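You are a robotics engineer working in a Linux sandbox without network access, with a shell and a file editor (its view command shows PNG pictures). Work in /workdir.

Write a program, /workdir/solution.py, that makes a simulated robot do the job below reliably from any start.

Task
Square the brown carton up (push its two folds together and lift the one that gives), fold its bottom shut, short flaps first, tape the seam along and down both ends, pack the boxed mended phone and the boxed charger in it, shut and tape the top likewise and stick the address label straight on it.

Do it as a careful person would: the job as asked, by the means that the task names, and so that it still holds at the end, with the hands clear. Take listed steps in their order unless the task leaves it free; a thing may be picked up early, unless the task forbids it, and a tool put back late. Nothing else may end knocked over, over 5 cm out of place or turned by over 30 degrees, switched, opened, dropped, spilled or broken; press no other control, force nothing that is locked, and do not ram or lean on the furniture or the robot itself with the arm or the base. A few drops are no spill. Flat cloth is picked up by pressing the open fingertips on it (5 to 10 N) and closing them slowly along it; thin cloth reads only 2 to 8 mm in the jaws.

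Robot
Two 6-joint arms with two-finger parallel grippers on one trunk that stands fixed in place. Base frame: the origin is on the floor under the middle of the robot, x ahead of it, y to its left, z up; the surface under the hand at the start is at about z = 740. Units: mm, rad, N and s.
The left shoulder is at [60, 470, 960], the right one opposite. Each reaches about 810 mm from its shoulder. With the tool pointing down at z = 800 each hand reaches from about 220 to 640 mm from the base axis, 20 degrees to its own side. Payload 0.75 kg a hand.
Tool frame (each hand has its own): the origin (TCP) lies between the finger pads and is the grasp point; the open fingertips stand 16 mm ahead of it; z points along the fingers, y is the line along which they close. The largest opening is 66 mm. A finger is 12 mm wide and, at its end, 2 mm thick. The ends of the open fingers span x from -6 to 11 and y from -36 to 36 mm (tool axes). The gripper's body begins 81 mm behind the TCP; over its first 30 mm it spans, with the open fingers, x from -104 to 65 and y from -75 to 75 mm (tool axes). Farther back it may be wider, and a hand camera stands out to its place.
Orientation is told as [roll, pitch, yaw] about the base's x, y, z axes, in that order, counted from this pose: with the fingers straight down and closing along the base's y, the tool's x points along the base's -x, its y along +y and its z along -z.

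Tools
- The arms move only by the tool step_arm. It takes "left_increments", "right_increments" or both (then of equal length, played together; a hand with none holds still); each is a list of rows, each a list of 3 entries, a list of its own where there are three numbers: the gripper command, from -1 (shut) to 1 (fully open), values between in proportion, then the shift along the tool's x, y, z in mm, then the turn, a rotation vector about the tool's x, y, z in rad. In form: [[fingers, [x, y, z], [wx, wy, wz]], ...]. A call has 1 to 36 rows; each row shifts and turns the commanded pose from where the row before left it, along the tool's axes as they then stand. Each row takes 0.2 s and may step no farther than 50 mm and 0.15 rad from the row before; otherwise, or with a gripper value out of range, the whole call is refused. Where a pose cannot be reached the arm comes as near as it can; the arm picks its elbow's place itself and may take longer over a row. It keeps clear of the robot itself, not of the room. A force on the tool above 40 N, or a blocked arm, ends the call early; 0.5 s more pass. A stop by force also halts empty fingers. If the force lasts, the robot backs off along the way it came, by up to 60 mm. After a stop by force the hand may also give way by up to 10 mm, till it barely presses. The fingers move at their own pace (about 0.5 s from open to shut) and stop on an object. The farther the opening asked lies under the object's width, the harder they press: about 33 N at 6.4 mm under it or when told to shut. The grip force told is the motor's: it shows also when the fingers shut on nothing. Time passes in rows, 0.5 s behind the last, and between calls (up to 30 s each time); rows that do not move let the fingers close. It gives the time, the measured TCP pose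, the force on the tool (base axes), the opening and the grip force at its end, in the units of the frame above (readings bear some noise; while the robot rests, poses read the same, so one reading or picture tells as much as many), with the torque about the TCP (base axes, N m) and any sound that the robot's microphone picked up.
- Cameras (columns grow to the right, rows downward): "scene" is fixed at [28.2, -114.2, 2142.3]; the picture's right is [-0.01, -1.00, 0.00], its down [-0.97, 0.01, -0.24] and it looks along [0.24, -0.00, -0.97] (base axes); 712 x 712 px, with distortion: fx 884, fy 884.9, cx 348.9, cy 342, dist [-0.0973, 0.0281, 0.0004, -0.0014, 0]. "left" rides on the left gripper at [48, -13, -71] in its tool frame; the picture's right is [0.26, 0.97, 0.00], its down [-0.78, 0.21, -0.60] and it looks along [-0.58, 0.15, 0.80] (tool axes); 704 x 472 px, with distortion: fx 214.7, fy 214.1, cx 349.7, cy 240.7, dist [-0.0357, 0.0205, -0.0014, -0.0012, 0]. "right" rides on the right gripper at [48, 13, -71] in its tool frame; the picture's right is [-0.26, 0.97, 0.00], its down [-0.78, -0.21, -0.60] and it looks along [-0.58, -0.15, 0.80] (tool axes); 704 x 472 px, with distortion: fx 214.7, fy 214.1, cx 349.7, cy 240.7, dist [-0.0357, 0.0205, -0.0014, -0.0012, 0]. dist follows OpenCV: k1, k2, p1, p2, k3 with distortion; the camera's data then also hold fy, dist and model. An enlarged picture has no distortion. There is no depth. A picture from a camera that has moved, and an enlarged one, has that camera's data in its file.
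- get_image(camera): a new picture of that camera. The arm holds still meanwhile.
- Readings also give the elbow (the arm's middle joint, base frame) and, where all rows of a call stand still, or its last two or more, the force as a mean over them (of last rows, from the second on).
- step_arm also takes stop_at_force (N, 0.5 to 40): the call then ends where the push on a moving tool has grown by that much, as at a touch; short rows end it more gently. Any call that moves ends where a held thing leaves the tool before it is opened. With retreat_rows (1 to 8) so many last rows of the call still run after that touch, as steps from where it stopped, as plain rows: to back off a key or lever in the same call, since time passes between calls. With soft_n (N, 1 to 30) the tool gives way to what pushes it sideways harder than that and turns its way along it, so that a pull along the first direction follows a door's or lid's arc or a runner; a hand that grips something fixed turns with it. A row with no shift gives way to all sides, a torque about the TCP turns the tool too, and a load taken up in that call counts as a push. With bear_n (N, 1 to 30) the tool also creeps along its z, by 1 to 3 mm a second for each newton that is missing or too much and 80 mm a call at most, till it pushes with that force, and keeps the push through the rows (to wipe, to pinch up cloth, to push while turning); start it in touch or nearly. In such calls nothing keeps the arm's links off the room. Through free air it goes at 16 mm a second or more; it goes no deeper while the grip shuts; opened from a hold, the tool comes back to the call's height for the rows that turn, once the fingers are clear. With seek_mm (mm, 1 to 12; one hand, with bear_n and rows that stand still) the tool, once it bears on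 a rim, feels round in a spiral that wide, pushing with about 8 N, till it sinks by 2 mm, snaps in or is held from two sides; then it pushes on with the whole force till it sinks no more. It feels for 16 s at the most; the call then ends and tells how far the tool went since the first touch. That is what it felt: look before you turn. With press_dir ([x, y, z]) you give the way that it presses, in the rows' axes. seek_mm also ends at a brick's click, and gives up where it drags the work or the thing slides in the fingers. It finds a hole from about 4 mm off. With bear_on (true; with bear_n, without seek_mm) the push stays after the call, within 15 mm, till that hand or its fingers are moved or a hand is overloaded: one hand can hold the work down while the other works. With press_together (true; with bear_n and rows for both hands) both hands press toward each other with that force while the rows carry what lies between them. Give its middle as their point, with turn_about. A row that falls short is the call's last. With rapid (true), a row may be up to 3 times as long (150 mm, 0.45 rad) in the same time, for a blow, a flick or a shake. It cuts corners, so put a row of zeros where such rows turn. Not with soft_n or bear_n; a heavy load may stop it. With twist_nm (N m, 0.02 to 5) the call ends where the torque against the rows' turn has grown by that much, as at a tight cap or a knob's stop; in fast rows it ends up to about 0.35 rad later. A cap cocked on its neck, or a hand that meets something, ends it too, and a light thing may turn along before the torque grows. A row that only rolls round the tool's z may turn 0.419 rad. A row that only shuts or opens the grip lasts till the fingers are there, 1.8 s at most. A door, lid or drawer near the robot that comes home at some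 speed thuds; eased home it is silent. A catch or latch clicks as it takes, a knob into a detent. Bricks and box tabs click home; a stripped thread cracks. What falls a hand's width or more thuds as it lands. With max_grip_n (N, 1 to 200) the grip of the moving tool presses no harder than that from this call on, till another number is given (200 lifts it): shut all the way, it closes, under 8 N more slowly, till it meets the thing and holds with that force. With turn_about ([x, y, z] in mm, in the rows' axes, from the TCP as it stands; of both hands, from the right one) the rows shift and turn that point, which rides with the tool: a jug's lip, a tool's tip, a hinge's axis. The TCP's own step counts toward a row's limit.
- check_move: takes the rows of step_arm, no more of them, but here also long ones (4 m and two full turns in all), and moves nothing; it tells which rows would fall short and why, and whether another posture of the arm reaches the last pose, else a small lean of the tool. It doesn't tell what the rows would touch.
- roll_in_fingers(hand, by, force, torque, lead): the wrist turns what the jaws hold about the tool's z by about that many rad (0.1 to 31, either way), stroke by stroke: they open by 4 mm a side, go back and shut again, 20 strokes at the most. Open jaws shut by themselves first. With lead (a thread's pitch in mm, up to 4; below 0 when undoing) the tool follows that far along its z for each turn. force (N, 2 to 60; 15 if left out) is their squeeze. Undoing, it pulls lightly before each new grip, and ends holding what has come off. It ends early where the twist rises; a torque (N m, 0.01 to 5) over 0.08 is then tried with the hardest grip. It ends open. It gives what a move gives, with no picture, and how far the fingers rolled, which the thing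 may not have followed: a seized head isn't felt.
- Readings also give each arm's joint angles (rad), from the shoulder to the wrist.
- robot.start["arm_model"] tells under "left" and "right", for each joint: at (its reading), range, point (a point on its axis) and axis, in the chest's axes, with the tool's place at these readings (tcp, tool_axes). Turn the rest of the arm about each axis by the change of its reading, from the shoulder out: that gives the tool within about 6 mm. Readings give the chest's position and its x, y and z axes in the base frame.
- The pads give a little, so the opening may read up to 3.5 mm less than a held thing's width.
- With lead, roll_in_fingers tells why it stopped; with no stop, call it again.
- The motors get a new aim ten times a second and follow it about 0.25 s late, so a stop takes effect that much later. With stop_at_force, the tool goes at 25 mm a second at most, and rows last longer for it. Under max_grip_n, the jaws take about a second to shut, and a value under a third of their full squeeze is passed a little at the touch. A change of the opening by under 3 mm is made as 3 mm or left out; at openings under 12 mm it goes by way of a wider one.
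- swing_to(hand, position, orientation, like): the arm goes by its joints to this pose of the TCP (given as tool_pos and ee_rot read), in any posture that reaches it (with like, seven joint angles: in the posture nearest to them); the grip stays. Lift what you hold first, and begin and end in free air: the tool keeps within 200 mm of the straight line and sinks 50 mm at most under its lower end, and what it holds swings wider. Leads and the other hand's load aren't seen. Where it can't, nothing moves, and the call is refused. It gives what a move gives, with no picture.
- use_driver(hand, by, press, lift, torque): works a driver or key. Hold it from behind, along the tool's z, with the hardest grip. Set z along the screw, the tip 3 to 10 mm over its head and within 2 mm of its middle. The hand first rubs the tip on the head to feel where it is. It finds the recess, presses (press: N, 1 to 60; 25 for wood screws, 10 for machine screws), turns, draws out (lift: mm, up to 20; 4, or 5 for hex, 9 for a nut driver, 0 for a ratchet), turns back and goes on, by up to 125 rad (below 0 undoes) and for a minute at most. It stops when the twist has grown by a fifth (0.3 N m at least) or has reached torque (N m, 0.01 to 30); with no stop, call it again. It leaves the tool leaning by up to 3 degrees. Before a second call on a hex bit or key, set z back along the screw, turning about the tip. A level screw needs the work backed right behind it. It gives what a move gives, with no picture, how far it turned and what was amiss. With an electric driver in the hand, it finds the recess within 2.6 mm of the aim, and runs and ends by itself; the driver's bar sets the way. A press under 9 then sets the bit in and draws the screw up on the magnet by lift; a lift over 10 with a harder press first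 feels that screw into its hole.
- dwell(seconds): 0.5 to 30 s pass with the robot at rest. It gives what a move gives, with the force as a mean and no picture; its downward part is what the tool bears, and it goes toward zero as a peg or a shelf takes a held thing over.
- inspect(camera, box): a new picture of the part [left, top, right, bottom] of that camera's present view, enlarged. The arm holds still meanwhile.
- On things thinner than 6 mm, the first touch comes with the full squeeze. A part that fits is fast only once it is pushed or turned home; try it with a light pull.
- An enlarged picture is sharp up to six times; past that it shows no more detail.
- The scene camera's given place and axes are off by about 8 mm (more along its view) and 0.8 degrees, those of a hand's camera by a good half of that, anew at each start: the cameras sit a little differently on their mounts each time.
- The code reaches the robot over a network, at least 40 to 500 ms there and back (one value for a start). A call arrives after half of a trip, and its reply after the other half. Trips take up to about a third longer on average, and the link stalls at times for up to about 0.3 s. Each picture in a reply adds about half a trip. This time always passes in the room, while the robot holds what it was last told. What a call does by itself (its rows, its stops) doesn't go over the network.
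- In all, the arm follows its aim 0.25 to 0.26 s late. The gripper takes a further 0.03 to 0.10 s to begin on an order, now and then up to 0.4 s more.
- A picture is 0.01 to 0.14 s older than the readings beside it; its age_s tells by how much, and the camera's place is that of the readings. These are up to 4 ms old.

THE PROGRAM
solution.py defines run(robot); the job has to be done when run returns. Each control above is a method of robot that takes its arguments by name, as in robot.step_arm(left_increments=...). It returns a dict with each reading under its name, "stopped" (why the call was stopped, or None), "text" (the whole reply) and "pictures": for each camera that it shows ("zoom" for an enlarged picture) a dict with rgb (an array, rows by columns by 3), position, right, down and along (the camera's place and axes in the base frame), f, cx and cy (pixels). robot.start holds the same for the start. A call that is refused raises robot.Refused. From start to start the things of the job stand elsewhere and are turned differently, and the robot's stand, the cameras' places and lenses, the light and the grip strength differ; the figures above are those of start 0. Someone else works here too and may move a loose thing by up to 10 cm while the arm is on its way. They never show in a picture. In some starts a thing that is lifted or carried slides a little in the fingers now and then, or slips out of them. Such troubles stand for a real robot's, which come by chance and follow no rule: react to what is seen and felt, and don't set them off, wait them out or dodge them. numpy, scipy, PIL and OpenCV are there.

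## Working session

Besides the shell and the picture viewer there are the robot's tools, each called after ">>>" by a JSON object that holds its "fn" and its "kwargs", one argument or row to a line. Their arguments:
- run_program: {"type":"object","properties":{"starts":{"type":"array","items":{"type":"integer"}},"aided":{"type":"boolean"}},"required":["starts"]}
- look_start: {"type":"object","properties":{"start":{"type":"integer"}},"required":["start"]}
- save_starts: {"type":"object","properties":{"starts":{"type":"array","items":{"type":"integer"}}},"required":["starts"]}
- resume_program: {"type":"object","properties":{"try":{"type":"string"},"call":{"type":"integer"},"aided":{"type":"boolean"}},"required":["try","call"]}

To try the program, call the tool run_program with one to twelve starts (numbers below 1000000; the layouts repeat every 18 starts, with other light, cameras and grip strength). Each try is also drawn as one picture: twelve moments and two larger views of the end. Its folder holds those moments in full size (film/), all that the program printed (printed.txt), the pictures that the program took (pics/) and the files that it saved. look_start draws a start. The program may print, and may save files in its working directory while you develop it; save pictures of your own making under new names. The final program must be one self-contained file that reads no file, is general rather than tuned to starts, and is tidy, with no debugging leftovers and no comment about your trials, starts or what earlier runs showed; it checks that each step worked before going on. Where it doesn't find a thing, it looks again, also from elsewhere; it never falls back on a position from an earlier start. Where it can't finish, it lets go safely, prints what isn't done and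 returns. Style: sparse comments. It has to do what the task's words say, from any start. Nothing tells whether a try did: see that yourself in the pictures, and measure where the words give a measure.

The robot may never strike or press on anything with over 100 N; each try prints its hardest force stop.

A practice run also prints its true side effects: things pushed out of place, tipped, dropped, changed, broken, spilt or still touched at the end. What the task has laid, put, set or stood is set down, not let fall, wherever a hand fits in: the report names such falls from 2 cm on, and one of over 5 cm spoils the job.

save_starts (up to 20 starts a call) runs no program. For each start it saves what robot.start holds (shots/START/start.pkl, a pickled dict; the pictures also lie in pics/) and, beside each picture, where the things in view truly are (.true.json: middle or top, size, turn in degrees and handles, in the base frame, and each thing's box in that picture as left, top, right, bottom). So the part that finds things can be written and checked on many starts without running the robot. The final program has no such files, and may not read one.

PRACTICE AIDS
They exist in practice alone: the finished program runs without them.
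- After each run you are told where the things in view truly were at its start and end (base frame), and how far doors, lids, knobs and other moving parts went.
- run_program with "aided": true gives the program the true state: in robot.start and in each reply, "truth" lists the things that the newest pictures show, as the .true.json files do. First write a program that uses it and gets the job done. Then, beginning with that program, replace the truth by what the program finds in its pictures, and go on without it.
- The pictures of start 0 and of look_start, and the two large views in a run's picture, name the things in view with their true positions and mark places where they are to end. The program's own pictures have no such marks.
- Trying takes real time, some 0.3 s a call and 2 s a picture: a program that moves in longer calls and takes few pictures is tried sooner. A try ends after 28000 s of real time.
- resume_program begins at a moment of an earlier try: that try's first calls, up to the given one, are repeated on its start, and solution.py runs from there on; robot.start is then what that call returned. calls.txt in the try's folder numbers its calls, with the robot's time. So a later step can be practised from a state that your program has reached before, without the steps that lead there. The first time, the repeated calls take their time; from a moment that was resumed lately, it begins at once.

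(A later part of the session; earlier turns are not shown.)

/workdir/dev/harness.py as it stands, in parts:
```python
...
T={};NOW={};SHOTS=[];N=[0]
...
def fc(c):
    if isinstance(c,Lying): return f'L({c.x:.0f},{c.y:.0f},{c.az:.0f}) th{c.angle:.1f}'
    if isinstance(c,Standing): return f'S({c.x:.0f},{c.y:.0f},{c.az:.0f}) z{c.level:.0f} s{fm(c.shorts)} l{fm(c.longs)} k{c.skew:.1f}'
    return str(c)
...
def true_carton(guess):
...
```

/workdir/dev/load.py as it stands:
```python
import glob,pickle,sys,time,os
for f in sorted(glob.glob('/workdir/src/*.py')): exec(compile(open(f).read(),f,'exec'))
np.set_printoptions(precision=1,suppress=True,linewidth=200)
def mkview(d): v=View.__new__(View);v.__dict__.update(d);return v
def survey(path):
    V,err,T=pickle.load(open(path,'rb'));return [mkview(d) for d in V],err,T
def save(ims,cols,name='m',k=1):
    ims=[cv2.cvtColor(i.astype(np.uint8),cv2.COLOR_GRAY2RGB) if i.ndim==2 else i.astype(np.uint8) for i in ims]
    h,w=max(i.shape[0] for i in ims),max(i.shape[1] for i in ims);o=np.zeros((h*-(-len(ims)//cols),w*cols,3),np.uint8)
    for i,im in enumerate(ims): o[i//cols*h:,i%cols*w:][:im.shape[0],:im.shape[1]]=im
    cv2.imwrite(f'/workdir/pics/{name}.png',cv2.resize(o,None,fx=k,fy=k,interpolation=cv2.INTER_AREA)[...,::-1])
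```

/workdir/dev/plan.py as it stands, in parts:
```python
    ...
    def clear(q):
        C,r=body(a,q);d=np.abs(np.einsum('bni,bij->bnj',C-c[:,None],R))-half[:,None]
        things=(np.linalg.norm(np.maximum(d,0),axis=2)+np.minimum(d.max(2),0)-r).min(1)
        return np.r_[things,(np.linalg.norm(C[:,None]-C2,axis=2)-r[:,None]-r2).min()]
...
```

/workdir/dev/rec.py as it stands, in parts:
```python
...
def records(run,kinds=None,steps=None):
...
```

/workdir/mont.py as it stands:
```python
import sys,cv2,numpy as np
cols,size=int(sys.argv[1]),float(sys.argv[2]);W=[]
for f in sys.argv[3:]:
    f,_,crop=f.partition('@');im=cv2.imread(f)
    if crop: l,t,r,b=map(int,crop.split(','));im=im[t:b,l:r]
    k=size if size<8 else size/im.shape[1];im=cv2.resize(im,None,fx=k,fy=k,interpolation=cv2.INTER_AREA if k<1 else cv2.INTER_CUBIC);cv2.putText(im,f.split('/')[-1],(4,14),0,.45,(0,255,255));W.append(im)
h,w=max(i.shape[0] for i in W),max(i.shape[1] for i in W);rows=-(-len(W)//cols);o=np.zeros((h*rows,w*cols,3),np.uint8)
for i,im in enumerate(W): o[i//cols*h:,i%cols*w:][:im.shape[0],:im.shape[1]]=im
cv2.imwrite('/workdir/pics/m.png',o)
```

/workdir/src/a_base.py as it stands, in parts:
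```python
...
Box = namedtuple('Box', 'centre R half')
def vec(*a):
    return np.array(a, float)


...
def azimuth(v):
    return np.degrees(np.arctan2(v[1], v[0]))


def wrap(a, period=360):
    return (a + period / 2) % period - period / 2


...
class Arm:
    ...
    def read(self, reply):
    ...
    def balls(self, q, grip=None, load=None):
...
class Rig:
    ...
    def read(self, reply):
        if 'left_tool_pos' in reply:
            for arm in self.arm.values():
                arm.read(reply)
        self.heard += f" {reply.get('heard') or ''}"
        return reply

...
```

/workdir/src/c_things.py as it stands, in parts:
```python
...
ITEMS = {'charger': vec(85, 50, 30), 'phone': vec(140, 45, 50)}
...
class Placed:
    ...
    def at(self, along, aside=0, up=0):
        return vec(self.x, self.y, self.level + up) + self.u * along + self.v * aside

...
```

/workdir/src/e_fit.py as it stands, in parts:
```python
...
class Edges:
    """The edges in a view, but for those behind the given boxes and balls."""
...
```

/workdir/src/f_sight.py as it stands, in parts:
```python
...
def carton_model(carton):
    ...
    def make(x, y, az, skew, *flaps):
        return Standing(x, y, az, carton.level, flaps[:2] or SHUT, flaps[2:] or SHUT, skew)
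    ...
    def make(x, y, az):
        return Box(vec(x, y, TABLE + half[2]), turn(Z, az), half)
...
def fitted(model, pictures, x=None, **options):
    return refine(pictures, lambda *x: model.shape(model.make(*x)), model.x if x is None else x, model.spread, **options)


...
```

```bash
cd /workdir; ls runs/084_start12; grep -n -B12 -A14 "not gripped" runs/084_start12/log.txt | cut -c1-200; grep -n -i "force\|block" runs/084_start12/log.txt | cut -c1-250; cat dev/tapelog.py
```

```text
calls.txt
film
film.png
log.txt
mark_1.pkl
mark_10.pkl
mark_11.pkl
mark_12.pkl
mark_13.pkl
mark_14.pkl
mark_15.pkl
mark_16.pkl
mark_17.pkl
mark_2.pkl
mark_3.pkl
mark_4.pkl
mark_5.pkl
mark_6.pkl
mark_7.pkl
mark_8.pkl
mark_9.pkl
pics
printed.txt
record.pkl
solution.py
356-437 SEE carton S(346,2,-93) z842 s[1 -0] l[-18 -19] k-2.4 sc0.68 err[-2 -0 -1] true k-2.5 1.0s
357-437 SEE inside True 0.0s
358-437 DONE S(346,2,-93) z842 s[1 -0] l[-18 -19] k-2.4
359-437 ==== STEP 12 pack the phone
360-438 SEE carton S(346,2,-93) z842 s[1 -0] l[-18 -19] k-2.4 sc0.68 err[-2 -0 -1] true k-2.5 0.9s
361-438 SEE inside False 0.0s
362-439 SEE item phone [510 166 765] sc0.57 err[-1 -2 0 0] 0.0s
363-440 step 1 t848 l[223 562 1139] e[-2 -1 -1] F[-2 -0 -0] Ty0.09 g66.1  
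364-441 step 23 t854 l[518 163 861] e[1 -3 2] F[-6 4 1] Ty0.13 g66.1  
365-443 SEE confirm phone[66] 0.0s
366-444 step 6 t856 l[522 163 808] e[5 -3 18] F[-5 1 17] Ty0.29 g65.5  
367-445 step 1 t860 l[525 164 809] e[8 -2 19] F[-4 3 16] Ty-0.05 g0.0  
368:445 FAILED the phone was not gripped pick:1734<pack:1784<<lambda>:1656<step:2324
369-446 step 8 t862 l[518 167 869] e[1 1 -0] F[-1 0 -3] Ty-0.15 g0.0  
370-447 step 23 t867 l[227 564 1142] e[2 1 2] F[3 0 3] Ty-0.11 g0.0  
371-449 SEE carton S(346,2,-93) z842 s[1 0] l[-18 -19] k-2.4 sc0.66 err[-2 -0 -1] true k-2.5 0.9s
372-449 SEE inside False 0.0s
373-452 SEE item phone [570 144 765] sc0.57 err[-2 -2 0 0] 0.7s
374-453 step 1 t871 l[226 564 1138] e[1 1 -2] F[2 2 2] Ty-0.03 g65.8  
375-454 step 25 t877 l[575 148 860] e[-1 -1 0] F[-7 5 0] Ty0.12 g65.8  
376-456 SEE confirm phone[58] 0.0s
377-457 step 6 t880 l[577 148 789] e[0 -1 0] F[1 -1 1] Ty0.10 g65.8  
378-458 step 1 t881 l[576 148 789] e[-0 -1 -1] F[-2 2 5] Ty0.05 g47.9  
379-459 step 3 t882 l[576 149 814] e[-1 0 -5] F[0 -1 -5] Ty-0.09 g47.6  
380-460 step 12 t885 l[461 339 983] e[1 1 -2] F[8 -3 -2] Ty-0.11 g47.6  
381-461 step 10 t888 l[398 96 1030] e[2 -4 -3] F[0 0 -5] Ty0.05 g47.6  
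382-462 step 3 t889 l[353 18 988] e[-1 -1 0] F[-5 8 -4] Ty0.06 g47.6  
387:468 step 1 t897 l[352 9 832] e[6 -12 33] F[-0 -0 6] Ty0.52 g61.2  stopped in row 1 (left hand): the force on the tool passed its limit at 44 N (the readings are from after the stop); the commanded pose is now the measured one
import re,sys,glob
for d in sys.argv[1:]:
  for run in sorted(glob.glob(f'/workdir/runs/{d}')):
    txt=open(run+'/log.txt').read()
    for step in (7,16):
        m=re.search(rf'STEP {step} .*?(?===== STEP|\Z)',txt,re.S)
        if not m: continue
        parts=re.split(r'SEE held_gun.*\n',m.group(0).split('FAILED')[-1] if 'SEE taped' in m.group(0).split('FAILED')[-1] else m.group(0))
        out=[]
        for k,ax in ((2,0),(3,2),(4,0)):
            if k>=len(parts): break
            rows=re.findall(r'r\[.*?\] e\[(.*?)\] F\[.*?\] Ty(\S+) g\S+ ?(.*)',parts[k])
            if k==4: rows=rows[:8]
            if k==3: rows=rows[:15]
            out.append(''.join(f"{int(e.split()[ax]):d}{'r' if 'rip' in h else ''}{'S' if 'snap' in h else ''} " for e,t,h in rows))
        print(run.split('start')[-1].rjust(2),step,'| '.join(out))
```

View /workdir/runs/084_start14/film.png

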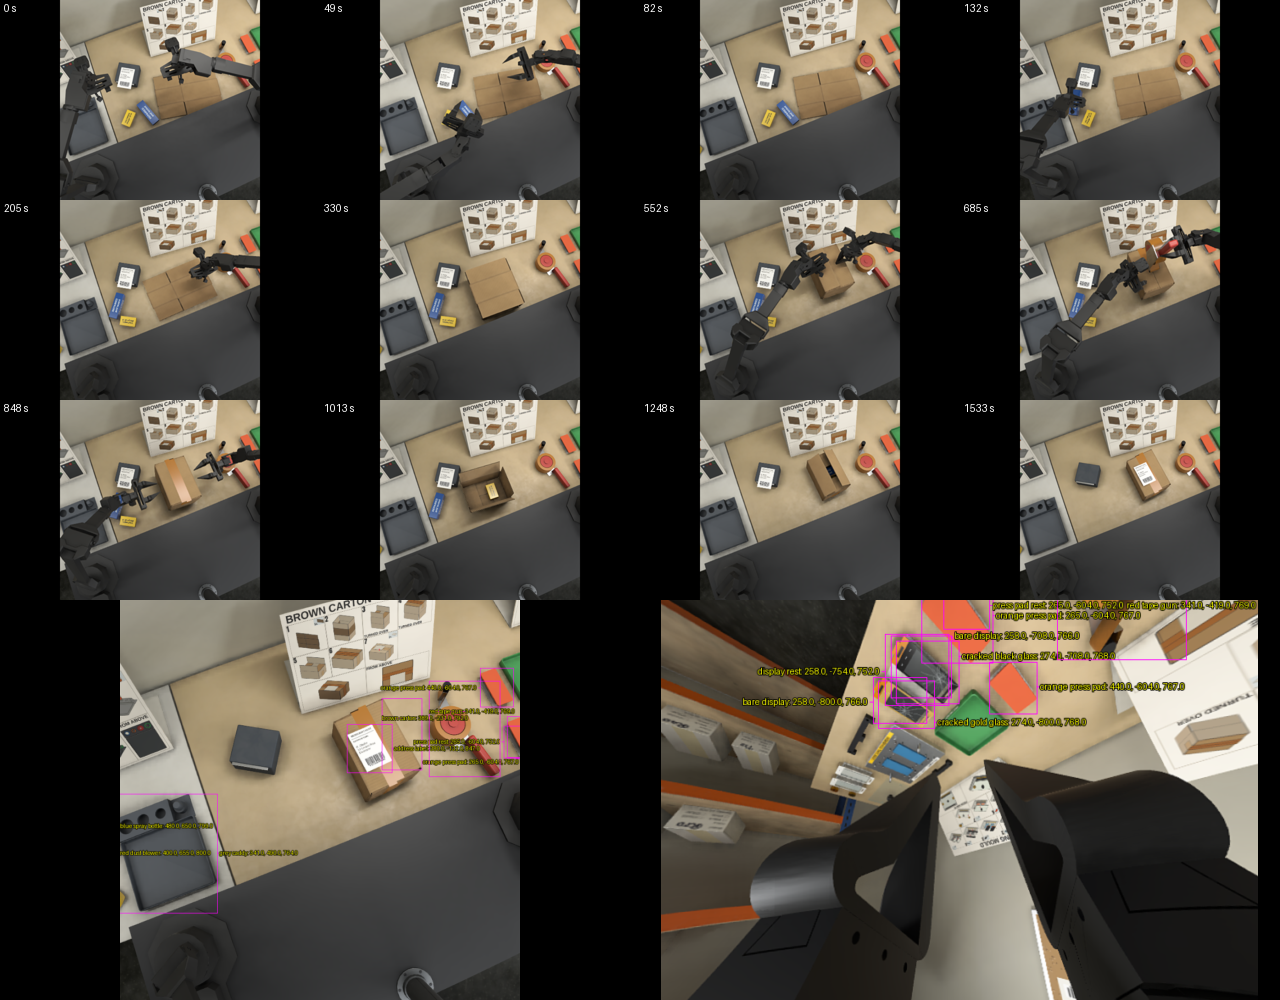

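```bash
cd /workdir && sed -n 382,412p runs/084_start12/log.txt | cut -c1-220; cat runs/084_start12/printed.txt | head -20; echo; grep -A30 "STEP 17" runs/084_start14/log.txt | cut -c1-160 | tail -22;  tail -22 runs/084_start14/log.txt | cut -c1-160
```

```text
462 step 3 t889 l[353 18 988] e[-1 -1 0] F[-5 8 -4] Ty0.06 g47.6  
464 SEE held_item [-6 0 1] [-0 -0 0] sc0.70 0.3s
465 step 7 t892 l[348 19 915] e[0 -1 -2] F[1 -2 1] Ty0.06 g47.6  
466 SEE held_item [-1 0 0] [0 0 -0] sc0.66 0.3s
467 step 13 t896 l[356 8 842] e[10 -13 42] F[-2 5 30] Ty0.16 g45.5  
468 step 1 t897 l[352 9 832] e[6 -12 33] F[-0 -0 6] Ty0.52 g61.2  stopped in row 1 (left hand): the force on the tool passed its limit at 44 N (the readings are from after the stop); the commanded pose is now the measure
469 step 17 t901 l[345 18 1026] e[-0 -4 44] F[-0 0 -4] Ty-0.06 g61.2  
470 step 26 t906 l[229 574 1139] e[4 10 -1] F[3 3 2] Ty0.01 g61.2  
472 SEE carton S(345,-6,-88) z842 s[0 0] l[-18 -19] k-2.4 sc0.62 err[-2 -1 -0] true k-2.6 0.9s
472 SEE inside True 0.0s
472 DONE S(345,-6,-88) z842 s[0 0] l[-18 -19] k-2.4
472 ==== STEP 13 fold the short top flaps
473 SEE carton S(345,-6,-88) z842 s[0 0] l[-18 -19] k-2.5 sc0.62 err[-2 -1 -0] true k-2.6 0.8s
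474 step 1 t911 l[226 564 1135] e[1 0 -5] F[2 0 1] Ty0.02 g0.0  
475 step 16 t914 l[356 150 913] e[-1 -1 0] F[-0 0 2] Ty0.05 g0.0  
477 step 1 t916 r[225 -562 1135] e[-1 1 -3] F[-0 1 -1] Ty-0.03 g0.0  
478 step 16 t920 r[369 -160 912] e[2 3 0] F[-1 0 1] Ty0.11 g0.0  
480 SEE confirm carton[63] 0.1s
481 step 6 t923 l[358 130 899] e[1 0 0] F[-4 3 0] Ty0.12 g0.0 r[367 -139 840] e[1 -1 -1] F[-3 -4 1] Ty0.19 g0.0  
482 step 13 t926 l[363 78 884] e[4 3 1] F[-3 8 3] Ty-0.09 g0.0 r[368 -128 840] e[2 0 -1] F[-3 -6 3] Ty0.13 g0.0  
483 step 6 t928 l[359 158 900] e[2 2 2] F[5 -4 -2] Ty0.04 g0.0 r[367 -173 839] e[-0 -0 -1] F[3 5 -3] Ty-0.15 g0.0  
484 step 6 t930 l[357 128 837] e[-0 2 -3] F[-3 4 2] Ty0.11 g0.0 r[368 -143 897] e[2 -2 -1] F[-3 -4 0] Ty0.16 g0.0  
485 step 13 t933 l[360 118 839] e[2 1 -1] F[-5 6 2] Ty0.07 g0.0 r[367 -91 885] e[2 -4 2] F[-4 -10 2] Ty-0.01 g0.0  
486 step 6 t935 l[356 160 840] e[-0 -1 -0] F[3 -3 -3] Ty-0.14 g0.0 r[368 -168 898] e[-0 1 -1] F[5 4 -1] Ty0.10 g0.0  
487 step 3 t936 l[358 132 891] e[1 0 -2] F[-0 1 -3] Ty-0.07 g0.0 r[366 -144 892] e[-0 -0 0] F[-5 -3 1] Ty0.15 g0.0  
488 step 18 t940 l[357 86 823] e[-1 -12 7] F[6 -18 -0] Ty0.21 g0.0 r[363 -96 828] e[-2 13 13] F[4 16 2] Ty0.14 g0.0  
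489 dwel 0 t966 l[356 87 825] e[-2 -10 10] F[1 -12 0] Ty0.02 g0.0 r[362 -97 830] e[-3 12 15] F[1 10 1] Ty0.06 g0.0  
490 step 13 t969 l[358 72 969] e[-1 -0 -0] F[-0 -0 -3] Ty-0.13 g0.0 r[365 -83 968] e[0 1 -0] F[-0 -1 -4] Ty-0.17 g0.0  
491 step 21 t974 l[226 561 1142] e[1 -2 2] F[3 1 3] Ty-0.19 g0.0  
493 step 21 t980 r[226 -563 1136] e[1 -0 -2] F[3 -1 3] Ty-0.17 g0.0  
495 SEE carton S(344,-7,-87) z842 s[93 87] l[-18 -19] k-2.6 sc0.72 err[-2 -1 -0] true k-2.5 0.9s
  @76 step 1 Trying again: the charger may have been moved
  @164 step 3 Trying again: the carton may have been moved
  @445 step 12 Trying again: the phone was not gripped
label [-1 27 2] skew 0.0 0
calls 685 cpu 72

629 step 1 t1454 l[443 201 819] e[1 -0 1] F[-9 7 9] Ty-0.11 g1.5  
630 step 9 t1456 l[433 213 847] e[-0 1 -2] F[3 -2 -6] Ty-0.09 g0.0  
631 step 6 t1458 l[420 230 888] e[-0 1 -1] F[3 -2 -5] Ty-0.08 g0.0  
632 step 2 t1460 l[422 230 949] e[1 2 -0] F[-1 1 -5] Ty-0.09 g0.0  
633 step 13 t1464 l[440 83 1045] e[-0 -1 0] F[-5 3 1] Ty0.06 g0.0  
634 step 7 t1466 l[391 -103 1038] e[1 1 -0] F[-3 5 2] Ty0.00 g0.0  
636 step 11 t1471 l[207 -107 1064] e[-1 -1 -1] F[1 9 -1] Ty-0.05 g0.0  
637 step 5 t1473 l[325 -128 968] e[0 1 1] F[-2 9 0] Ty0.06 g0.0  
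639 SEE confirm carton[56] 0.1s
640 SEE held_label [ 0.9 -3.  -2.1] 0.2s
641 step 2 t1477 l[324 -130 934] e[-0 -1 1] F[-0 -2 2] Ty0.00 g0.0  
642 step 13 t1481 l[325 -129 862] e[0 -0 4] F[-2 10 5] Ty-0.08 g0.0  
643 step 1 t1482 r[215 -578 1142] e[-1 1 -2] F[0 0 0] Ty0.08 g27.0  
644 step 22 t1488 r[424 -132 916] e[3 0 1] F[-5 -4 0] Ty0.09 g27.0  
646 step 2 t1490 r[422 -132 870] e[1 -0 1] F[2 -0 3] Ty0.16 g27.0  
647 step 2 t1491 r[422 -132 870] e[1 0 5] F[1 -4 20] Ty0.35 g27.4  
648 step 1 t1493 l[325 -130 864] e[1 -1 3] F[2 -10 -4] Ty0.03 g12.9  
649 dwel 0 t1495 l[325 -130 864] e[0 -1 3] F[2 -9 -4] Ty0.02 g12.9 r[422 -132 870] e[1 0 5] F[1 -2 19] Ty0.37 g27.4  
650 step 8 t1498 l[289 -120 866] e[-1 1 -2] F[1 -9 -3] Ty0.12 g12.9  
651 step 3 t1499 l[252 -111 920] e[0 1 -2] F[0 -10 -2] Ty0.03 g12.9  
652 step 2 t1501 r[421 -133 886] e[-0 -1 1] F[-1 -1 -3] Ty-0.05 g27.0  
653 step 3 t1502 r[381 -132 870] e[-0 2 1] F[2 -0 5] Ty0.07 g27.0  
643 step 1 t1482 r[215 -578 1142] e[-1 1 -2] F[0 0 0] Ty0.08 g27.0  
644 step 22 t1488 r[424 -132 916] e[3 0 1] F[-5 -4 0] Ty0.09 g27.0  
646 step 2 t1490 r[422 -132 870] e[1 -0 1] F[2 -0 3] Ty0.16 g27.0  
647 step 2 t1491 r[422 -132 870] e[1 0 5] F[1 -4 20] Ty0.35 g27.4  
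648 step 1 t1493 l[325 -130 864] e[1 -1 3] F[2 -10 -4] Ty0.03 g12.9  
649 dwel 0 t1495 l[325 -130 864] e[0 -1 3] F[2 -9 -4] Ty0.02 g12.9 r[422 -132 870] e[1 0 5] F[1 -2 19] Ty0.37 g27.4  
650 step 8 t1498 l[289 -120 866] e[-1 1 -2] F[1 -9 -3] Ty0.12 g12.9  
651 step 3 t1499 l[252 -111 920] e[0 1 -2] F[0 -10 -2] Ty0.03 g12.9  
652 step 2 t1501 r[421 -133 886] e[-0 -1 1] F[-1 -1 -3] Ty-0.05 g27.0  
653 step 3 t1502 r[381 -132 870] e[-0 2 1] F[2 -0 5] Ty0.07 g27.0  
654 step 2 t1504 r[381 -132 870] e[0 2 5] F[0 -3 19] Ty0.16 g26.6  
655 step 2 t1506 r[381 -133 886] e[-0 1 1] F[-1 -0 -4] Ty-0.06 g27.0  
656 step 3 t1507 r[342 -136 870] e[1 -0 1] F[2 1 2] Ty0.11 g27.0  
657 step 2 t1508 r[342 -136 870] e[1 -0 5] F[-0 -4 20] Ty-0.03 g26.2  
658 step 2 t1510 r[341 -134 925] e[-1 2 0] F[-1 -0 -2] Ty-0.06 g27.0  
659 step 11 t1513 l[234 231 1072] e[-2 0 1] F[1 -4 1] Ty-0.04 g12.9  
660 step 14 t1517 l[407 339 1314] e[-2 2 3] F[1 -1 -3] Ty-0.05 g12.9  
662 step 20 t1524 l[221 572 1142] e[1 -1 2] F[1 -0 -3] Ty-0.15 g12.9  
664 step 22 t1530 r[215 -579 1144] e[-1 -0 0] F[2 -1 2] Ty-0.10 g27.0  
666 SEE carton S(382,-156,3) z842 s[90 90] l[90 90] k-2.7 sc0.58 err[0 -2 0] true k-2.5 0.2s
667 SEE label_at 3.6 0.2s
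667 DONE S(382,-156,3) z842 s[90 90] l[90 90] k-2.7
```

```bash
cd /workdir/dev && cat rec.py; ls ../runs/084_start12/pics | wc -l; ls ../runs/084_start12/pics | grep png | sed -n 1,200p | tr '\n' ' '; grep -n "STEP 1 " -A32 ../runs/084_start12/log.txt | cut -c1-150
```

```text
exec(open('/workdir/dev/load.py').read())
OFFLINE=True;_k=(Rig.call,Rig.play,Eyes.view,run)
exec(open('/workdir/dev/harness.py').read())
Rig.call,Rig.play,Eyes.view,run=_k
def records(run,kinds=None,steps=None):
    d=glob.glob(f'/workdir/runs/{run}')[0];out=[]
    import json
    files=[(int(os.path.basename(f).split('_')[0]),f[:-4]+'png',json.load(open(f))) for f in glob.glob(d+'/pics/*.json') if 'true' not in f];files.sort(key=lambda k:k[0]);last=[0]
    def find(v):
        c=[(n,f) for n,f,j in files if n>last[0] and norm(vec(*j['position'])-v.told[0])<.06 and abs(j['f']-v.f[0])<.06 and abs(j['cx']-.5-v.middle[0])<.06 and abs(j['cy']-.5-v.middle[1])<.06]
        last[0]=c[0][0];return c[0][1]
    for i,f in enumerate(pickle.load(open(d+'/record.pkl','rb'))):
        r=thaw(f);r['i']=i;r['run']=os.path.basename(d)
        for v in r['views']: v.path=find(v)
        if kinds and f[0]['kind'] not in kinds or steps is not None and f[0]['step'] not in steps: continue
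        for v in r['views']: v.rgb=cv2.imread(v.path)[...,::-1].copy()
        out.append(r)
    return out
RUNS=['064_start1','064_start7']+[f'065_start{k}' for k in (0,2,4,5,6,8,10)]
def draw(pic,shape,k=1,col=(0,255,255),im=None,length=12):
    if im is None: im=cv2.resize(pic.view.rgb,None,fx=k,fy=k,interpolation=cv2.INTER_CUBIC)
    i,t=pic.pieces(shape,length)
    for p in pic.view.project(on_lines(segments(shape),i,t[:,2:7:4])): cv2.line(im,*[tuple(((q+.5)*k*16-8).astype(int)) for q in p],col,1,cv2.LINE_AA,4)
    return im
def model(c):
    if isinstance(c,Lying): return lying_shape,list(c),(6,6,2,4)
    return (lambda *x:standing_shape(c.level,*x)),[c.x,c.y,c.az,c.skew,*c.shorts,*c.longs],(6,6,2,2,6,6,6,6)
def jobat(run,k):
    first,n,known,st=pickle.load(open(f'/workdir/runs/{run}/mark_{k}.pkl','rb'));job=thaw(st);job.rig.boxes=job.planner.boxes;job.planner.swept=[];job.sight=job.sight.inner;T.update(known);return job
292
000_left.png 000_right.png 000_scene.png 003_zoom.png 004_zoom.png 006_left.png 008_right.png 010_left.png 011_right.png 014_left.png 015_right.png 017_left.png 018_right.png 021_left.png 022_right.png 025_left.png 026_right.png 028_left.png 029_right.png 032_left.png 033_right.png 038_scene.png 039_zoom.png 040_scene.png 041_zoom.png 042_zoom.png 043_scene.png 044_zoom.png 045_zoom.png 046_scene.png 047_zoom.png 048_zoom.png 049_scene.png 050_zoom.png 051_zoom.png 052_scene.png 053_zoom.png 054_zoom.png 055_scene.png 056_zoom.png 057_scene.png 058_zoom.png 060_zoom.png 064_zoom.png 072_left.png 080_zoom.png 081_scene.png 082_zoom.png 083_zoom.png 084_zoom.png 088_zoom.png 089_left.png 094_zoom.png 095_scene.png 096_zoom.png 097_zoom.png 098_zoom.png 115_left.png 122_zoom.png 123_zoom.png 134_zoom.png 146_zoom.png 153_zoom.png 180_zoom.png 181_zoom.png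 193_zoom.png 205_zoom.png 215_zoom.png 231_zoom.png 232_zoom.png 239_zoom.png 256_zoom.png 257_zoom.png 261_zoom.png 272_zoom.png 273_zoom.png 280_zoom.png 296_zoom.png 297_zoom.png 298_zoom.png 302_zoom.png 308_zoom.png 313_right.png 318_right.png 320_right.png 336_right.png 370_right.png 392_right.png 400_right.png 410_zoom.png 411_zoom.png 412_zoom.png 419_zoom.png 432_zoom.png 433_zoom.png 438_zoom.png 447_zoom.png 448_zoom.png 452_zoom.png 460_zoom.png 461_zoom.png 462_zoom.png 466_zoom.png 475_left.png 477_left.png 483_zoom.png 484_zoom.png 485_zoom.png 489_zoom.png 496_zoom.png 497_zoom.png 498_scene.png 499_zoom.png 503_zoom.png 511_left.png 513_left.png 519_zoom.png 520_zoom.png 528_zoom.png 544_zoom.png 545_zoom.png 549_zoom.png 557_zoom.png 558_zoom.png 565_zoom.png 581_zoom.png 582_zoom.png 583_zoom.png 588_zoom.png 593_zoom.png 598_right.png 603_right.png 605_right.png 620_right.png 653_right.png 674_right.png 682_right.png 691_zoom.png 692_zoom.png 693_zoom.png 694_zoom.png 698_zoom.png 710_zoom.png 711_zoom.png 738_zoom.png 739_zoom.png 14:50 ==== STEP 1 make room
15-51 SEE item phone [347 74 765] sc0.56 err[-2 -1 0 -1] 0.0s
16-52 SEE item phone [347 74 765] sc0.55 err[-2 -1 0 -1] 0.0s
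17-53 step 24 t83 l[347 79 863] e[-0 -2 4] F[-4 6 -0] Ty0.01 g66.1  
18-55 SEE confirm phone[55] 0.0s
19-56 step 6 t86 l[347 81 789] e[-1 0 -1] F[2 -1 2] Ty0.11 g66.1  
20-57 step 1 t87 l[346 82 786] e[-1 1 -4] F[1 -0 6] Ty-0.03 g44.4  
21-58 step 3 t88 l[344 81 815] e[-3 0 -5] F[-0 0 -6] Ty-0.17 g44.4  
22-59 step 10 t91 l[474 146 858] e[-0 3 -5] F[6 -6 -4] Ty0.09 g44.4  
23-60 step 4 t92 l[517 165 824] e[-0 -1 -1] F[-3 3 0] Ty0.05 g44.4  
24-62 SEE held_item [1 0 -0] [-0 0 0] sc0.76 0.4s
25-63 step 5 t95 l[518 166 788] e[0 1 -2] F[-2 1 3] Ty-0.04 g44.4  
26-64 step 1 t96 l[518 165 788] e[1 0 -2] F[-1 1 1] Ty-0.06 g65.5  
27-65 step 3 t97 l[517 164 860] e[-1 -1 -0] F[-0 -0 -3] Ty-0.13 g65.5  
28-66 step 23 t102 l[227 561 1141] e[2 -2 2] F[3 1 4] Ty-0.10 g65.5  
29-70 SEE item phone [511 166 765] sc0.52 err[-0 -2 0 -0] 0.8s
30-71 SEE item charger [476 -41 755] sc0.68 err[-2 -2 0 -0] 0.0s
31-72 SEE item charger [476 -41 755] sc0.67 err[-2 -2 0 -0] 0.0s
32-73 step 32 t112 l[480 -39 840] e[1 -1 1] F[-6 10 1] Ty0.10 g65.5  
33-76 SEE confirm charger[43 37] 0.1s
34-76 FAILED the charger may have been moved confirm:1572<g:2301<pick:1731<clear_away:1775<step:2324
35-77 step 8 t115 l[477 -38 919] e[-1 0 1] F[-8 11 -1] Ty-0.09 g65.5  
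36-78 step 31 t122 l[226 562 1140] e[1 -1 2] F[3 1 3] Ty-0.11 g65.5  
37-82 SEE item phone [511 166 765] sc0.53 err[-0 -2 0 -0] 0.8s
38-83 SEE item charger [475 -41 755] sc0.68 err[-3 -2 0 -0] 0.0s
39-84 SEE item charger [475 -41 755] sc0.67 err[-3 -2 0 -0] 0.0s
40-85 step 32 t131 l[477 -39 840] e[-2 -1 2] F[-7 9 0] Ty0.09 g65.5  
41-86 SEE confirm charger[] 0.0s
42-87 step 6 t134 l[478 -39 769] e[-0 -1 1] F[-7 10 1] Ty0.08 g65.5  
43-88 step 1 t135 l[479 -40 770] e[1 -2 2] F[0 -2 1] Ty0.11 g51.4  
44-89 step 3 t137 l[477 -38 792] e[-1 0 -6] F[-0 0 -4] Ty-0.10 g51.4  
45-90 step 6 t138 l[473 -48 858] e[2 0 -4] F[7 -7 -3] Ty0.10 g51.4  
46-92 step 7 t142 l[536 109 1014] e[1 1 -3] F[4 -5 -3] Ty0.12 g51.4  
```

```bash
cd /workdir && R=runs/084_start12/pics; python3 mont.py 3 0.5 $R/489_zoom.png $R/499_zoom.png $R/503_zoom.png $R/511_left.png $R/513_left.png $R/519_zoom.png
```

```text
(no output)
```

View /workdir/pics/m.png

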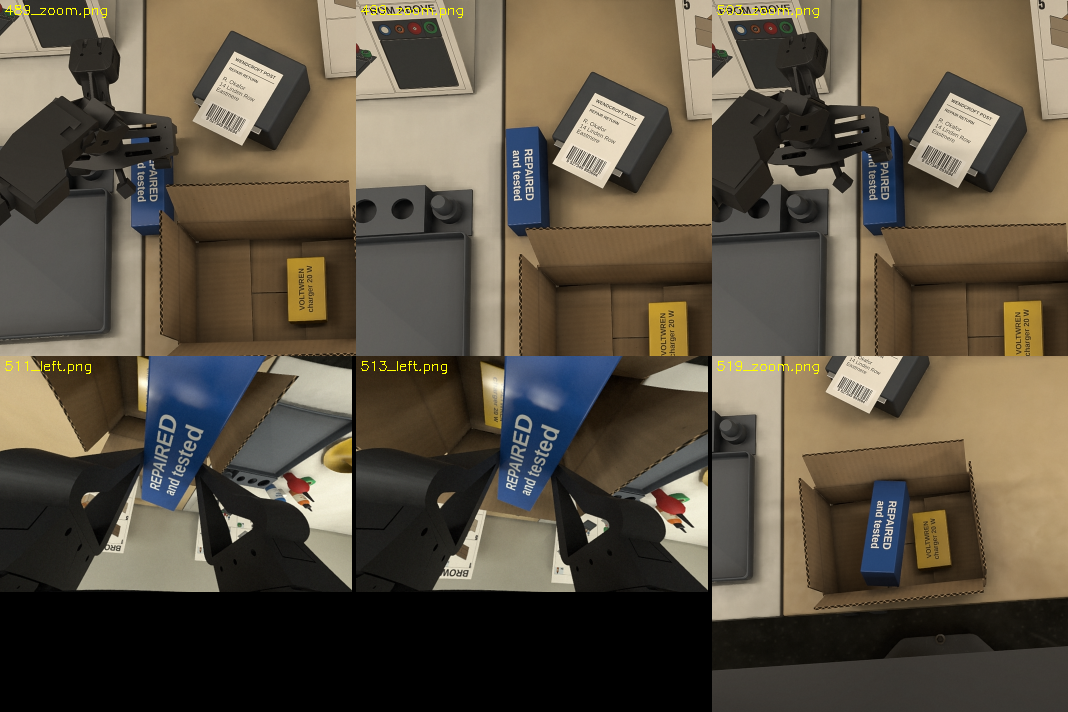

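```bash
cd /workdir/dev && cat > t1.py <<'E'
exec(open('rec.py').read())
for r in records('084_start12',steps=(12,13,14,15)):
    t=r['truth'].get('boxed mended phone');a=r['arm']['left']
    if t: print(r['kind'],t['centre'],t['yaw'],t['tilt'],t['size'],'hand',a.p.round(),a.R[:,2].round(2),a.R[:,1].round(2),round(a.gap,1), r['truth'].get('boxed charger',{}).get('centre'))
for r in records('084_start4',steps=(12,)):
    t=r['truth'].get('boxed mended phone');a=r['arm']['left']
    if t: print(r['kind'],t['centre'],t['yaw'],t['tilt'],t['size'],'hand',a.p.round(),a.R[:,2].round(2),a.R[:,1].round(2),round(a.gap,1),fc(r['result']) if r['kind']=='carton' else '')
E
python3 t1.py; grep -h -A1 "SEE confirm \(phone\|charger\)" ../runs/08[14]*/log.txt >/dev/null; for f in ../runs/08[14]*/log.txt; do echo $f $(grep -A2 "SEE confirm \(phone\|charger\)" $f | grep "step 1 " | grep -o "g[0-9.]*" | tr '\n' ' '); done
```

```text
carton [511.0, 168.0, 765.0] -179.0 0 [140.0, 45.0, 50.0] hand [ 223.  562. 1140.] [ 0.4  0.2 -0.9] [-0.5  0.9 -0.1] 61.2 [345.0, -38.0, 762.0]
inside [511.0, 168.0, 765.0] -179.0 0 [140.0, 45.0, 50.0] hand [ 223.  562. 1140.] [ 0.4  0.2 -0.9] [-0.5  0.9 -0.1] 61.2 [345.0, -38.0, 762.0]
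item [511.0, 168.0, 765.0] -179.0 0 [140.0, 45.0, 50.0] hand [ 223.  562. 1140.] [ 0.4  0.2 -0.9] [-0.5  0.9 -0.1] 61.2 [345.0, -38.0, 762.0]
confirm [511.0, 168.0, 765.0] -179.0 0 [140.0, 45.0, 50.0] hand [515. 165. 855.] [ 0.2  0.  -1. ] [-0.  1.  0.] 66.1 [345.0, -38.0, 762.0]
carton [572.0, 146.0, 765.0] -179.0 0 [140.0, 45.0, 50.0] hand [ 226.  564. 1139.] [ 0.4  0.2 -0.9] [-0.5  0.9 -0.1] 0.0 [345.0, -38.0, 762.0]
inside [572.0, 146.0, 765.0] -179.0 0 [140.0, 45.0, 50.0] hand [ 226.  564. 1139.] [ 0.4  0.2 -0.9] [-0.5  0.9 -0.1] 0.0 [345.0, -38.0, 762.0]
item [572.0, 146.0, 765.0] -179.0 0 [140.0, 45.0, 50.0] hand [ 226.  564. 1139.] [ 0.4  0.2 -0.9] [-0.5  0.9 -0.1] 0.0 [345.0, -38.0, 762.0]
confirm [572.0, 146.0, 765.0] -179.0 0 [140.0, 45.0, 50.0] hand [574. 149. 853.] [ 0.2 -0.2 -1. ] [-0.   1.  -0.2] 65.8 [345.0, -38.0, 762.0]
held_item [350.0, 24.0, 961.0] 178.0 13 [140.0, 45.0, 50.0] hand [352.  19. 982.] [ 0.2  0.  -1. ] [0. 1. 0.] 47.6 [345.0, -38.0, 762.0]
held_item [345.0, 23.0, 893.0] 178.0 12 [140.0, 45.0, 50.0] hand [348.  19. 915.] [ 0.2 -0.  -1. ] [0. 1. 0.] 47.6 [345.0, -38.0, 762.0]
carton [347.0, 11.0, 847.0] 173.0 16 [140.0, 45.0, 50.0] hand [ 227.  564. 1135.] [ 0.4  0.2 -0.9] [-0.5  0.9 -0.1] 61.2 [347.0, -46.0, 762.0]
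inside [347.0, 11.0, 847.0] 173.0 16 [140.0, 45.0, 50.0] hand [ 227.  564. 1135.] [ 0.4  0.2 -0.9] [-0.5  0.9 -0.1] 61.2 [347.0, -46.0, 762.0]
carton [347.0, 11.0, 847.0] 173.0 16 [140.0, 45.0, 50.0] hand [ 227.  564. 1135.] [ 0.4  0.2 -0.9] [-0.5  0.9 -0.1] 61.2 [347.0, -46.0, 762.0]
confirm [347.0, 11.0, 847.0] 173.0 16 [140.0, 45.0, 50.0] hand [356. 152. 909.] [ 0.2 -0.5 -0.8] [ 0.1  0.9 -0.5] 0.0 [347.0, -46.0, 762.0]
carton [347.0, -4.0, 768.0] -177.0 0 [140.0, 45.0, 50.0] hand [ 224.  563. 1140.] [ 0.4  0.2 -0.9] [-0.5  0.9 -0.1] 0.0 [348.0, -54.0, 762.0]
carton [347.0, -4.0, 768.0] -177.0 0 [140.0, 45.0, 50.0] hand [ 224.  563. 1140.] [ 0.4  0.2 -0.9] [-0.5  0.9 -0.1] 0.0 [348.0, -54.0, 762.0]
confirm [347.0, -4.0, 768.0] -177.0 0 [140.0, 45.0, 50.0] hand [228. -12. 957.] [ 0.3  0.  -0.9] [0.9 0.  0.3] 32.9 [348.0, -54.0, 762.0]
carton [402.0, -154.0, 769.0] 90.0 0 [140.0, 45.0, 50.0] hand [ 226.  564. 1141.] [ 0.4  0.2 -0.9] [-0.5  0.9 -0.1] 33.2 [353.0, -152.0, 762.0]
carton [402.0, -154.0, 769.0] 90.0 0 [140.0, 45.0, 50.0] hand [ 226.  564. 1141.] [ 0.4  0.2 -0.9] [-0.5  0.9 -0.1] 33.2 [353.0, -152.0, 762.0]
confirm [402.0, -154.0, 769.0] 90.0 0 [140.0, 45.0, 50.0] hand [399.  -2. 882.] [-0.  -0.7 -0.8] [ 0.   0.8 -0.7] 0.0 [353.0, -152.0, 762.0]
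carton [399.0, -156.0, 768.0] 88.0 0 [140.0, 45.0, 50.0] hand [ 224.  562. 1140.] [ 0.4  0.2 -0.9] [-0.5  0.9 -0.1] 0.0 [350.0, -152.0, 762.0]
carton [348.0, 245.0, 765.0] 93.0 0 [140.0, 45.0, 50.0] hand [ 216.  582. 1139.] [ 0.3  0.3 -0.9] [-0.5  0.8  0.1] 61.6 S(346,-10,-87) z842 s[-0 0] l[-18 -19] k-2.4
inside [348.0, 245.0, 765.0] 93.0 0 [140.0, 45.0, 50.0] hand [ 216.  582. 1139.] [ 0.3  0.3 -0.9] [-0.5  0.8  0.1] 61.6 
item [348.0, 245.0, 765.0] 93.0 0 [140.0, 45.0, 50.0] hand [ 216.  582. 1139.] [ 0.3  0.3 -0.9] [-0.5  0.8  0.1] 61.6 
confirm [348.0, 245.0, 765.0] 93.0 0 [140.0, 45.0, 50.0] hand [349. 241. 858.] [ 0.  -0.2 -1. ] [ 1.   0.1 -0. ] 65.6 
held_item [344.0, 6.0, 956.0] -177.0 1 [140.0, 45.0, 50.0] hand [353.   9. 981.] [ 0.2  0.  -1. ] [-0.1  1.   0. ] 44.6 
held_item [342.0, 6.0, 891.0] -178.0 1 [140.0, 45.0, 50.0] hand [350.   9. 916.] [ 0.2  0.  -1. ] [-0.  1.  0.] 44.6 
carton [341.0, 5.0, 771.0] -177.0 5 [140.0, 45.0, 50.0] hand [ 216.  581. 1140.] [ 0.3  0.3 -0.9] [-0.5  0.8  0.1] 60.5 S(346,-10,-87) z842 s[0 0] l[-18 -19] k-2.5
inside [341.0, 5.0, 771.0] -177.0 5 [140.0, 45.0, 50.0] hand [ 216.  581. 1140.] [ 0.3  0.3 -0.9] [-0.5  0.8  0.1] 60.5 
../runs/081_start1/log.txt g44.7 g48.4 g48.4 g44.7
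../runs/081_start13/log.txt g48.0 g48.2 g48.2 g44.5
../runs/081_start14/log.txt g44.5 g48.3 g48.3 g44.5
../runs/081_start15/log.txt g44.5 g51.7 g48.3 g44.5
../runs/081_start16/log.txt g44.5 g51.5
../runs/081_start7/log.txt g44.7 g51.3 g48.1 g44.7
../runs/084_start12/log.txt g44.4 g51.4 g48.3 g0.0 g47.9
../runs/084_start14/log.txt g44.5 g48.3 g48.3 g44.5
../runs/084_start15/log.txt g44.5 g48.3 g48.3 g45.4
../runs/084_start16/log.txt g44.5 g51.5 g48.4 g44.5
../runs/084_start2/log.txt g47.9 g51.3 g48.4 g44.7
../runs/084_start4/log.txt g48.3 g51.6 g44.6
```

```bash
cd /workdir/dev && cat > t1.py <<'E'
exec(open('rec.py').read())
for run in sorted(glob.glob('/workdir/runs/08[14]_*')+glob.glob('/workdir/runs/077_*')):
    name=os.path.basename(run)
    try: R=records(name,steps=(12,))
    except Exception as e: print(name,e);continue
    out=[]
    for r in R:
        if r['kind']=='carton' and not out:
            c=r['result'];T.update(r['truth']);NOW.clear();NOW.update(r['truth']);tc=true_carton(c)
        if r['kind']=='held_item':
            a=r['arm']['left'];t=r['truth']['boxed mended phone'];h=r['result'];p=a.p+a.R@h.p
            pic=Edges(r['views'][0],[Box(p,a.R@h.R,ITEMS['phone']/2+2)],a.balls(a.q))
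            m=carton_model(c);f=fitted(m,[pic]);cc=m.make(*f.x)
            out.append(f"true {(vec(*t['centre'])-tc.at(0))@tc.v:.1f} yaw {wrap(t['yaw']-tc.az-90,180):.1f} | now {(p-c.at(0))@c.v:.1f} | handcam {(p-cc.at(0))@cc.v:.1f} yaw {wrap(azimuth(a.R@h.R[:,0])-cc.az-90,180):.1f} sc{f.score:.2f} n{f.count}")
    print(name,' || '.join(out))
E
python3 t1.py
```

```text
077_start0 Traceback (most recent call last):
  File "/workdir/dev/t1.py", line 9, in <module>
    c=r['result'];T.update(r['truth']);NOW.clear();NOW.update(r['truth']);tc=true_carton(c)
                                                                             ~~~~~~~~~~~^^^
  File "<string>", line 47, in true_carton
KeyError: 'left wall'
```

```bash
cd /workdir/dev && sed -i "s/        if r\['kind'\]=='carton' and not out:/        T.update(r['truth'])\n        if r['kind']=='carton' and not out:/; s/    out=\[\]$/    out=[];T['left wall']={'now':87.5}/" t1.py && python3 t1.py
```

```text
077_start0 
077_start11 true -1.3 yaw 0.0 | now -2.5 | handcam -2.0 yaw -0.2 sc0.53 n92 || true -0.3 yaw 0.0 | now -0.4 | handcam 0.2 yaw 0.0 sc0.38 n75
077_start12 true -0.3 yaw 0.0 | now -0.1 | handcam 0.1 yaw 0.1 sc0.54 n78 || true -1.3 yaw 0.0 | now -0.4 | handcam -1.2 yaw -0.0 sc0.32 n57
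077_start9 true -1.3 yaw 0.0 | now -1.0 | handcam -3.9 yaw 1.5 sc0.57 n72 || true -0.3 yaw 0.0 | now 0.1 | handcam -0.6 yaw 0.4 sc0.28 n56
081_start1 true -0.2 yaw 0.0 | now 0.4 | handcam 1.8 yaw 0.1 sc0.55 n86 || true -0.2 yaw 0.0 | now 0.5 | handcam 1.8 yaw -0.0 sc0.40 n70
081_start13 true 0.7 yaw 0.0 | now -1.6 | handcam 0.3 yaw 0.1 sc0.59 n86 || true 0.7 yaw 0.0 | now -0.3 | handcam 1.4 yaw 0.1 sc0.41 n78
081_start14 true -1.6 yaw 0.0 | now -0.0 | handcam -1.1 yaw -0.0 sc0.59 n85 || true -1.6 yaw 0.0 | now -0.0 | handcam -1.2 yaw 0.2 sc0.41 n64
081_start15 true -0.9 yaw 0.0 | now 0.8 | handcam 0.6 yaw 0.2 sc0.64 n80 || true -3.8 yaw 0.0 | now -1.7 | handcam -2.1 yaw -0.3 sc0.41 n75
081_start16 
081_start7 true -0.3 yaw -1.0 | now -1.3 | handcam -0.1 yaw 0.1 sc0.56 n74 || true 0.7 yaw 0.0 | now 0.4 | handcam 1.9 yaw -0.3 sc0.34 n48
084_start12 true 1.0 yaw 0.0 | now 4.9 | handcam 5.0 yaw -0.2 sc0.56 n83 || true -3.9 yaw 0.0 | now 1.4 | handcam 1.4 yaw -0.0 sc0.46 n50
084_start14 true -2.6 yaw 0.0 | now -1.7 | handcam -2.6 yaw 0.1 sc0.58 n82 || true -1.5 yaw 0.0 | now -0.6 | handcam -1.7 yaw -0.0 sc0.40 n64
084_start15 true -5.2 yaw 4.0 | now -4.8 | handcam -4.7 yaw 0.3 sc0.60 n76 || true -1.2 yaw 4.0 | now -0.1 | handcam -0.0 yaw -0.1 sc0.35 n56
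084_start16 true -1.3 yaw 0.0 | now 0.6 | handcam 0.2 yaw -0.2 sc0.53 n79 || true -3.3 yaw 0.0 | now -0.8 | handcam -1.3 yaw -0.2 sc0.32 n58
084_start2 true 0.7 yaw 0.0 | now 1.7 | handcam 1.8 yaw -0.3 sc0.56 n61 || true -0.3 yaw 0.0 | now 1.2 | handcam 0.3 yaw -0.2 sc0.35 n25
084_start4 true 1.4 yaw 0.0 | now 1.1 | handcam 0.7 yaw 0.2 sc0.56 n88 || true -0.6 yaw -1.0 | now -1.1 | handcam -1.5 yaw -0.4 sc0.41 n70
```

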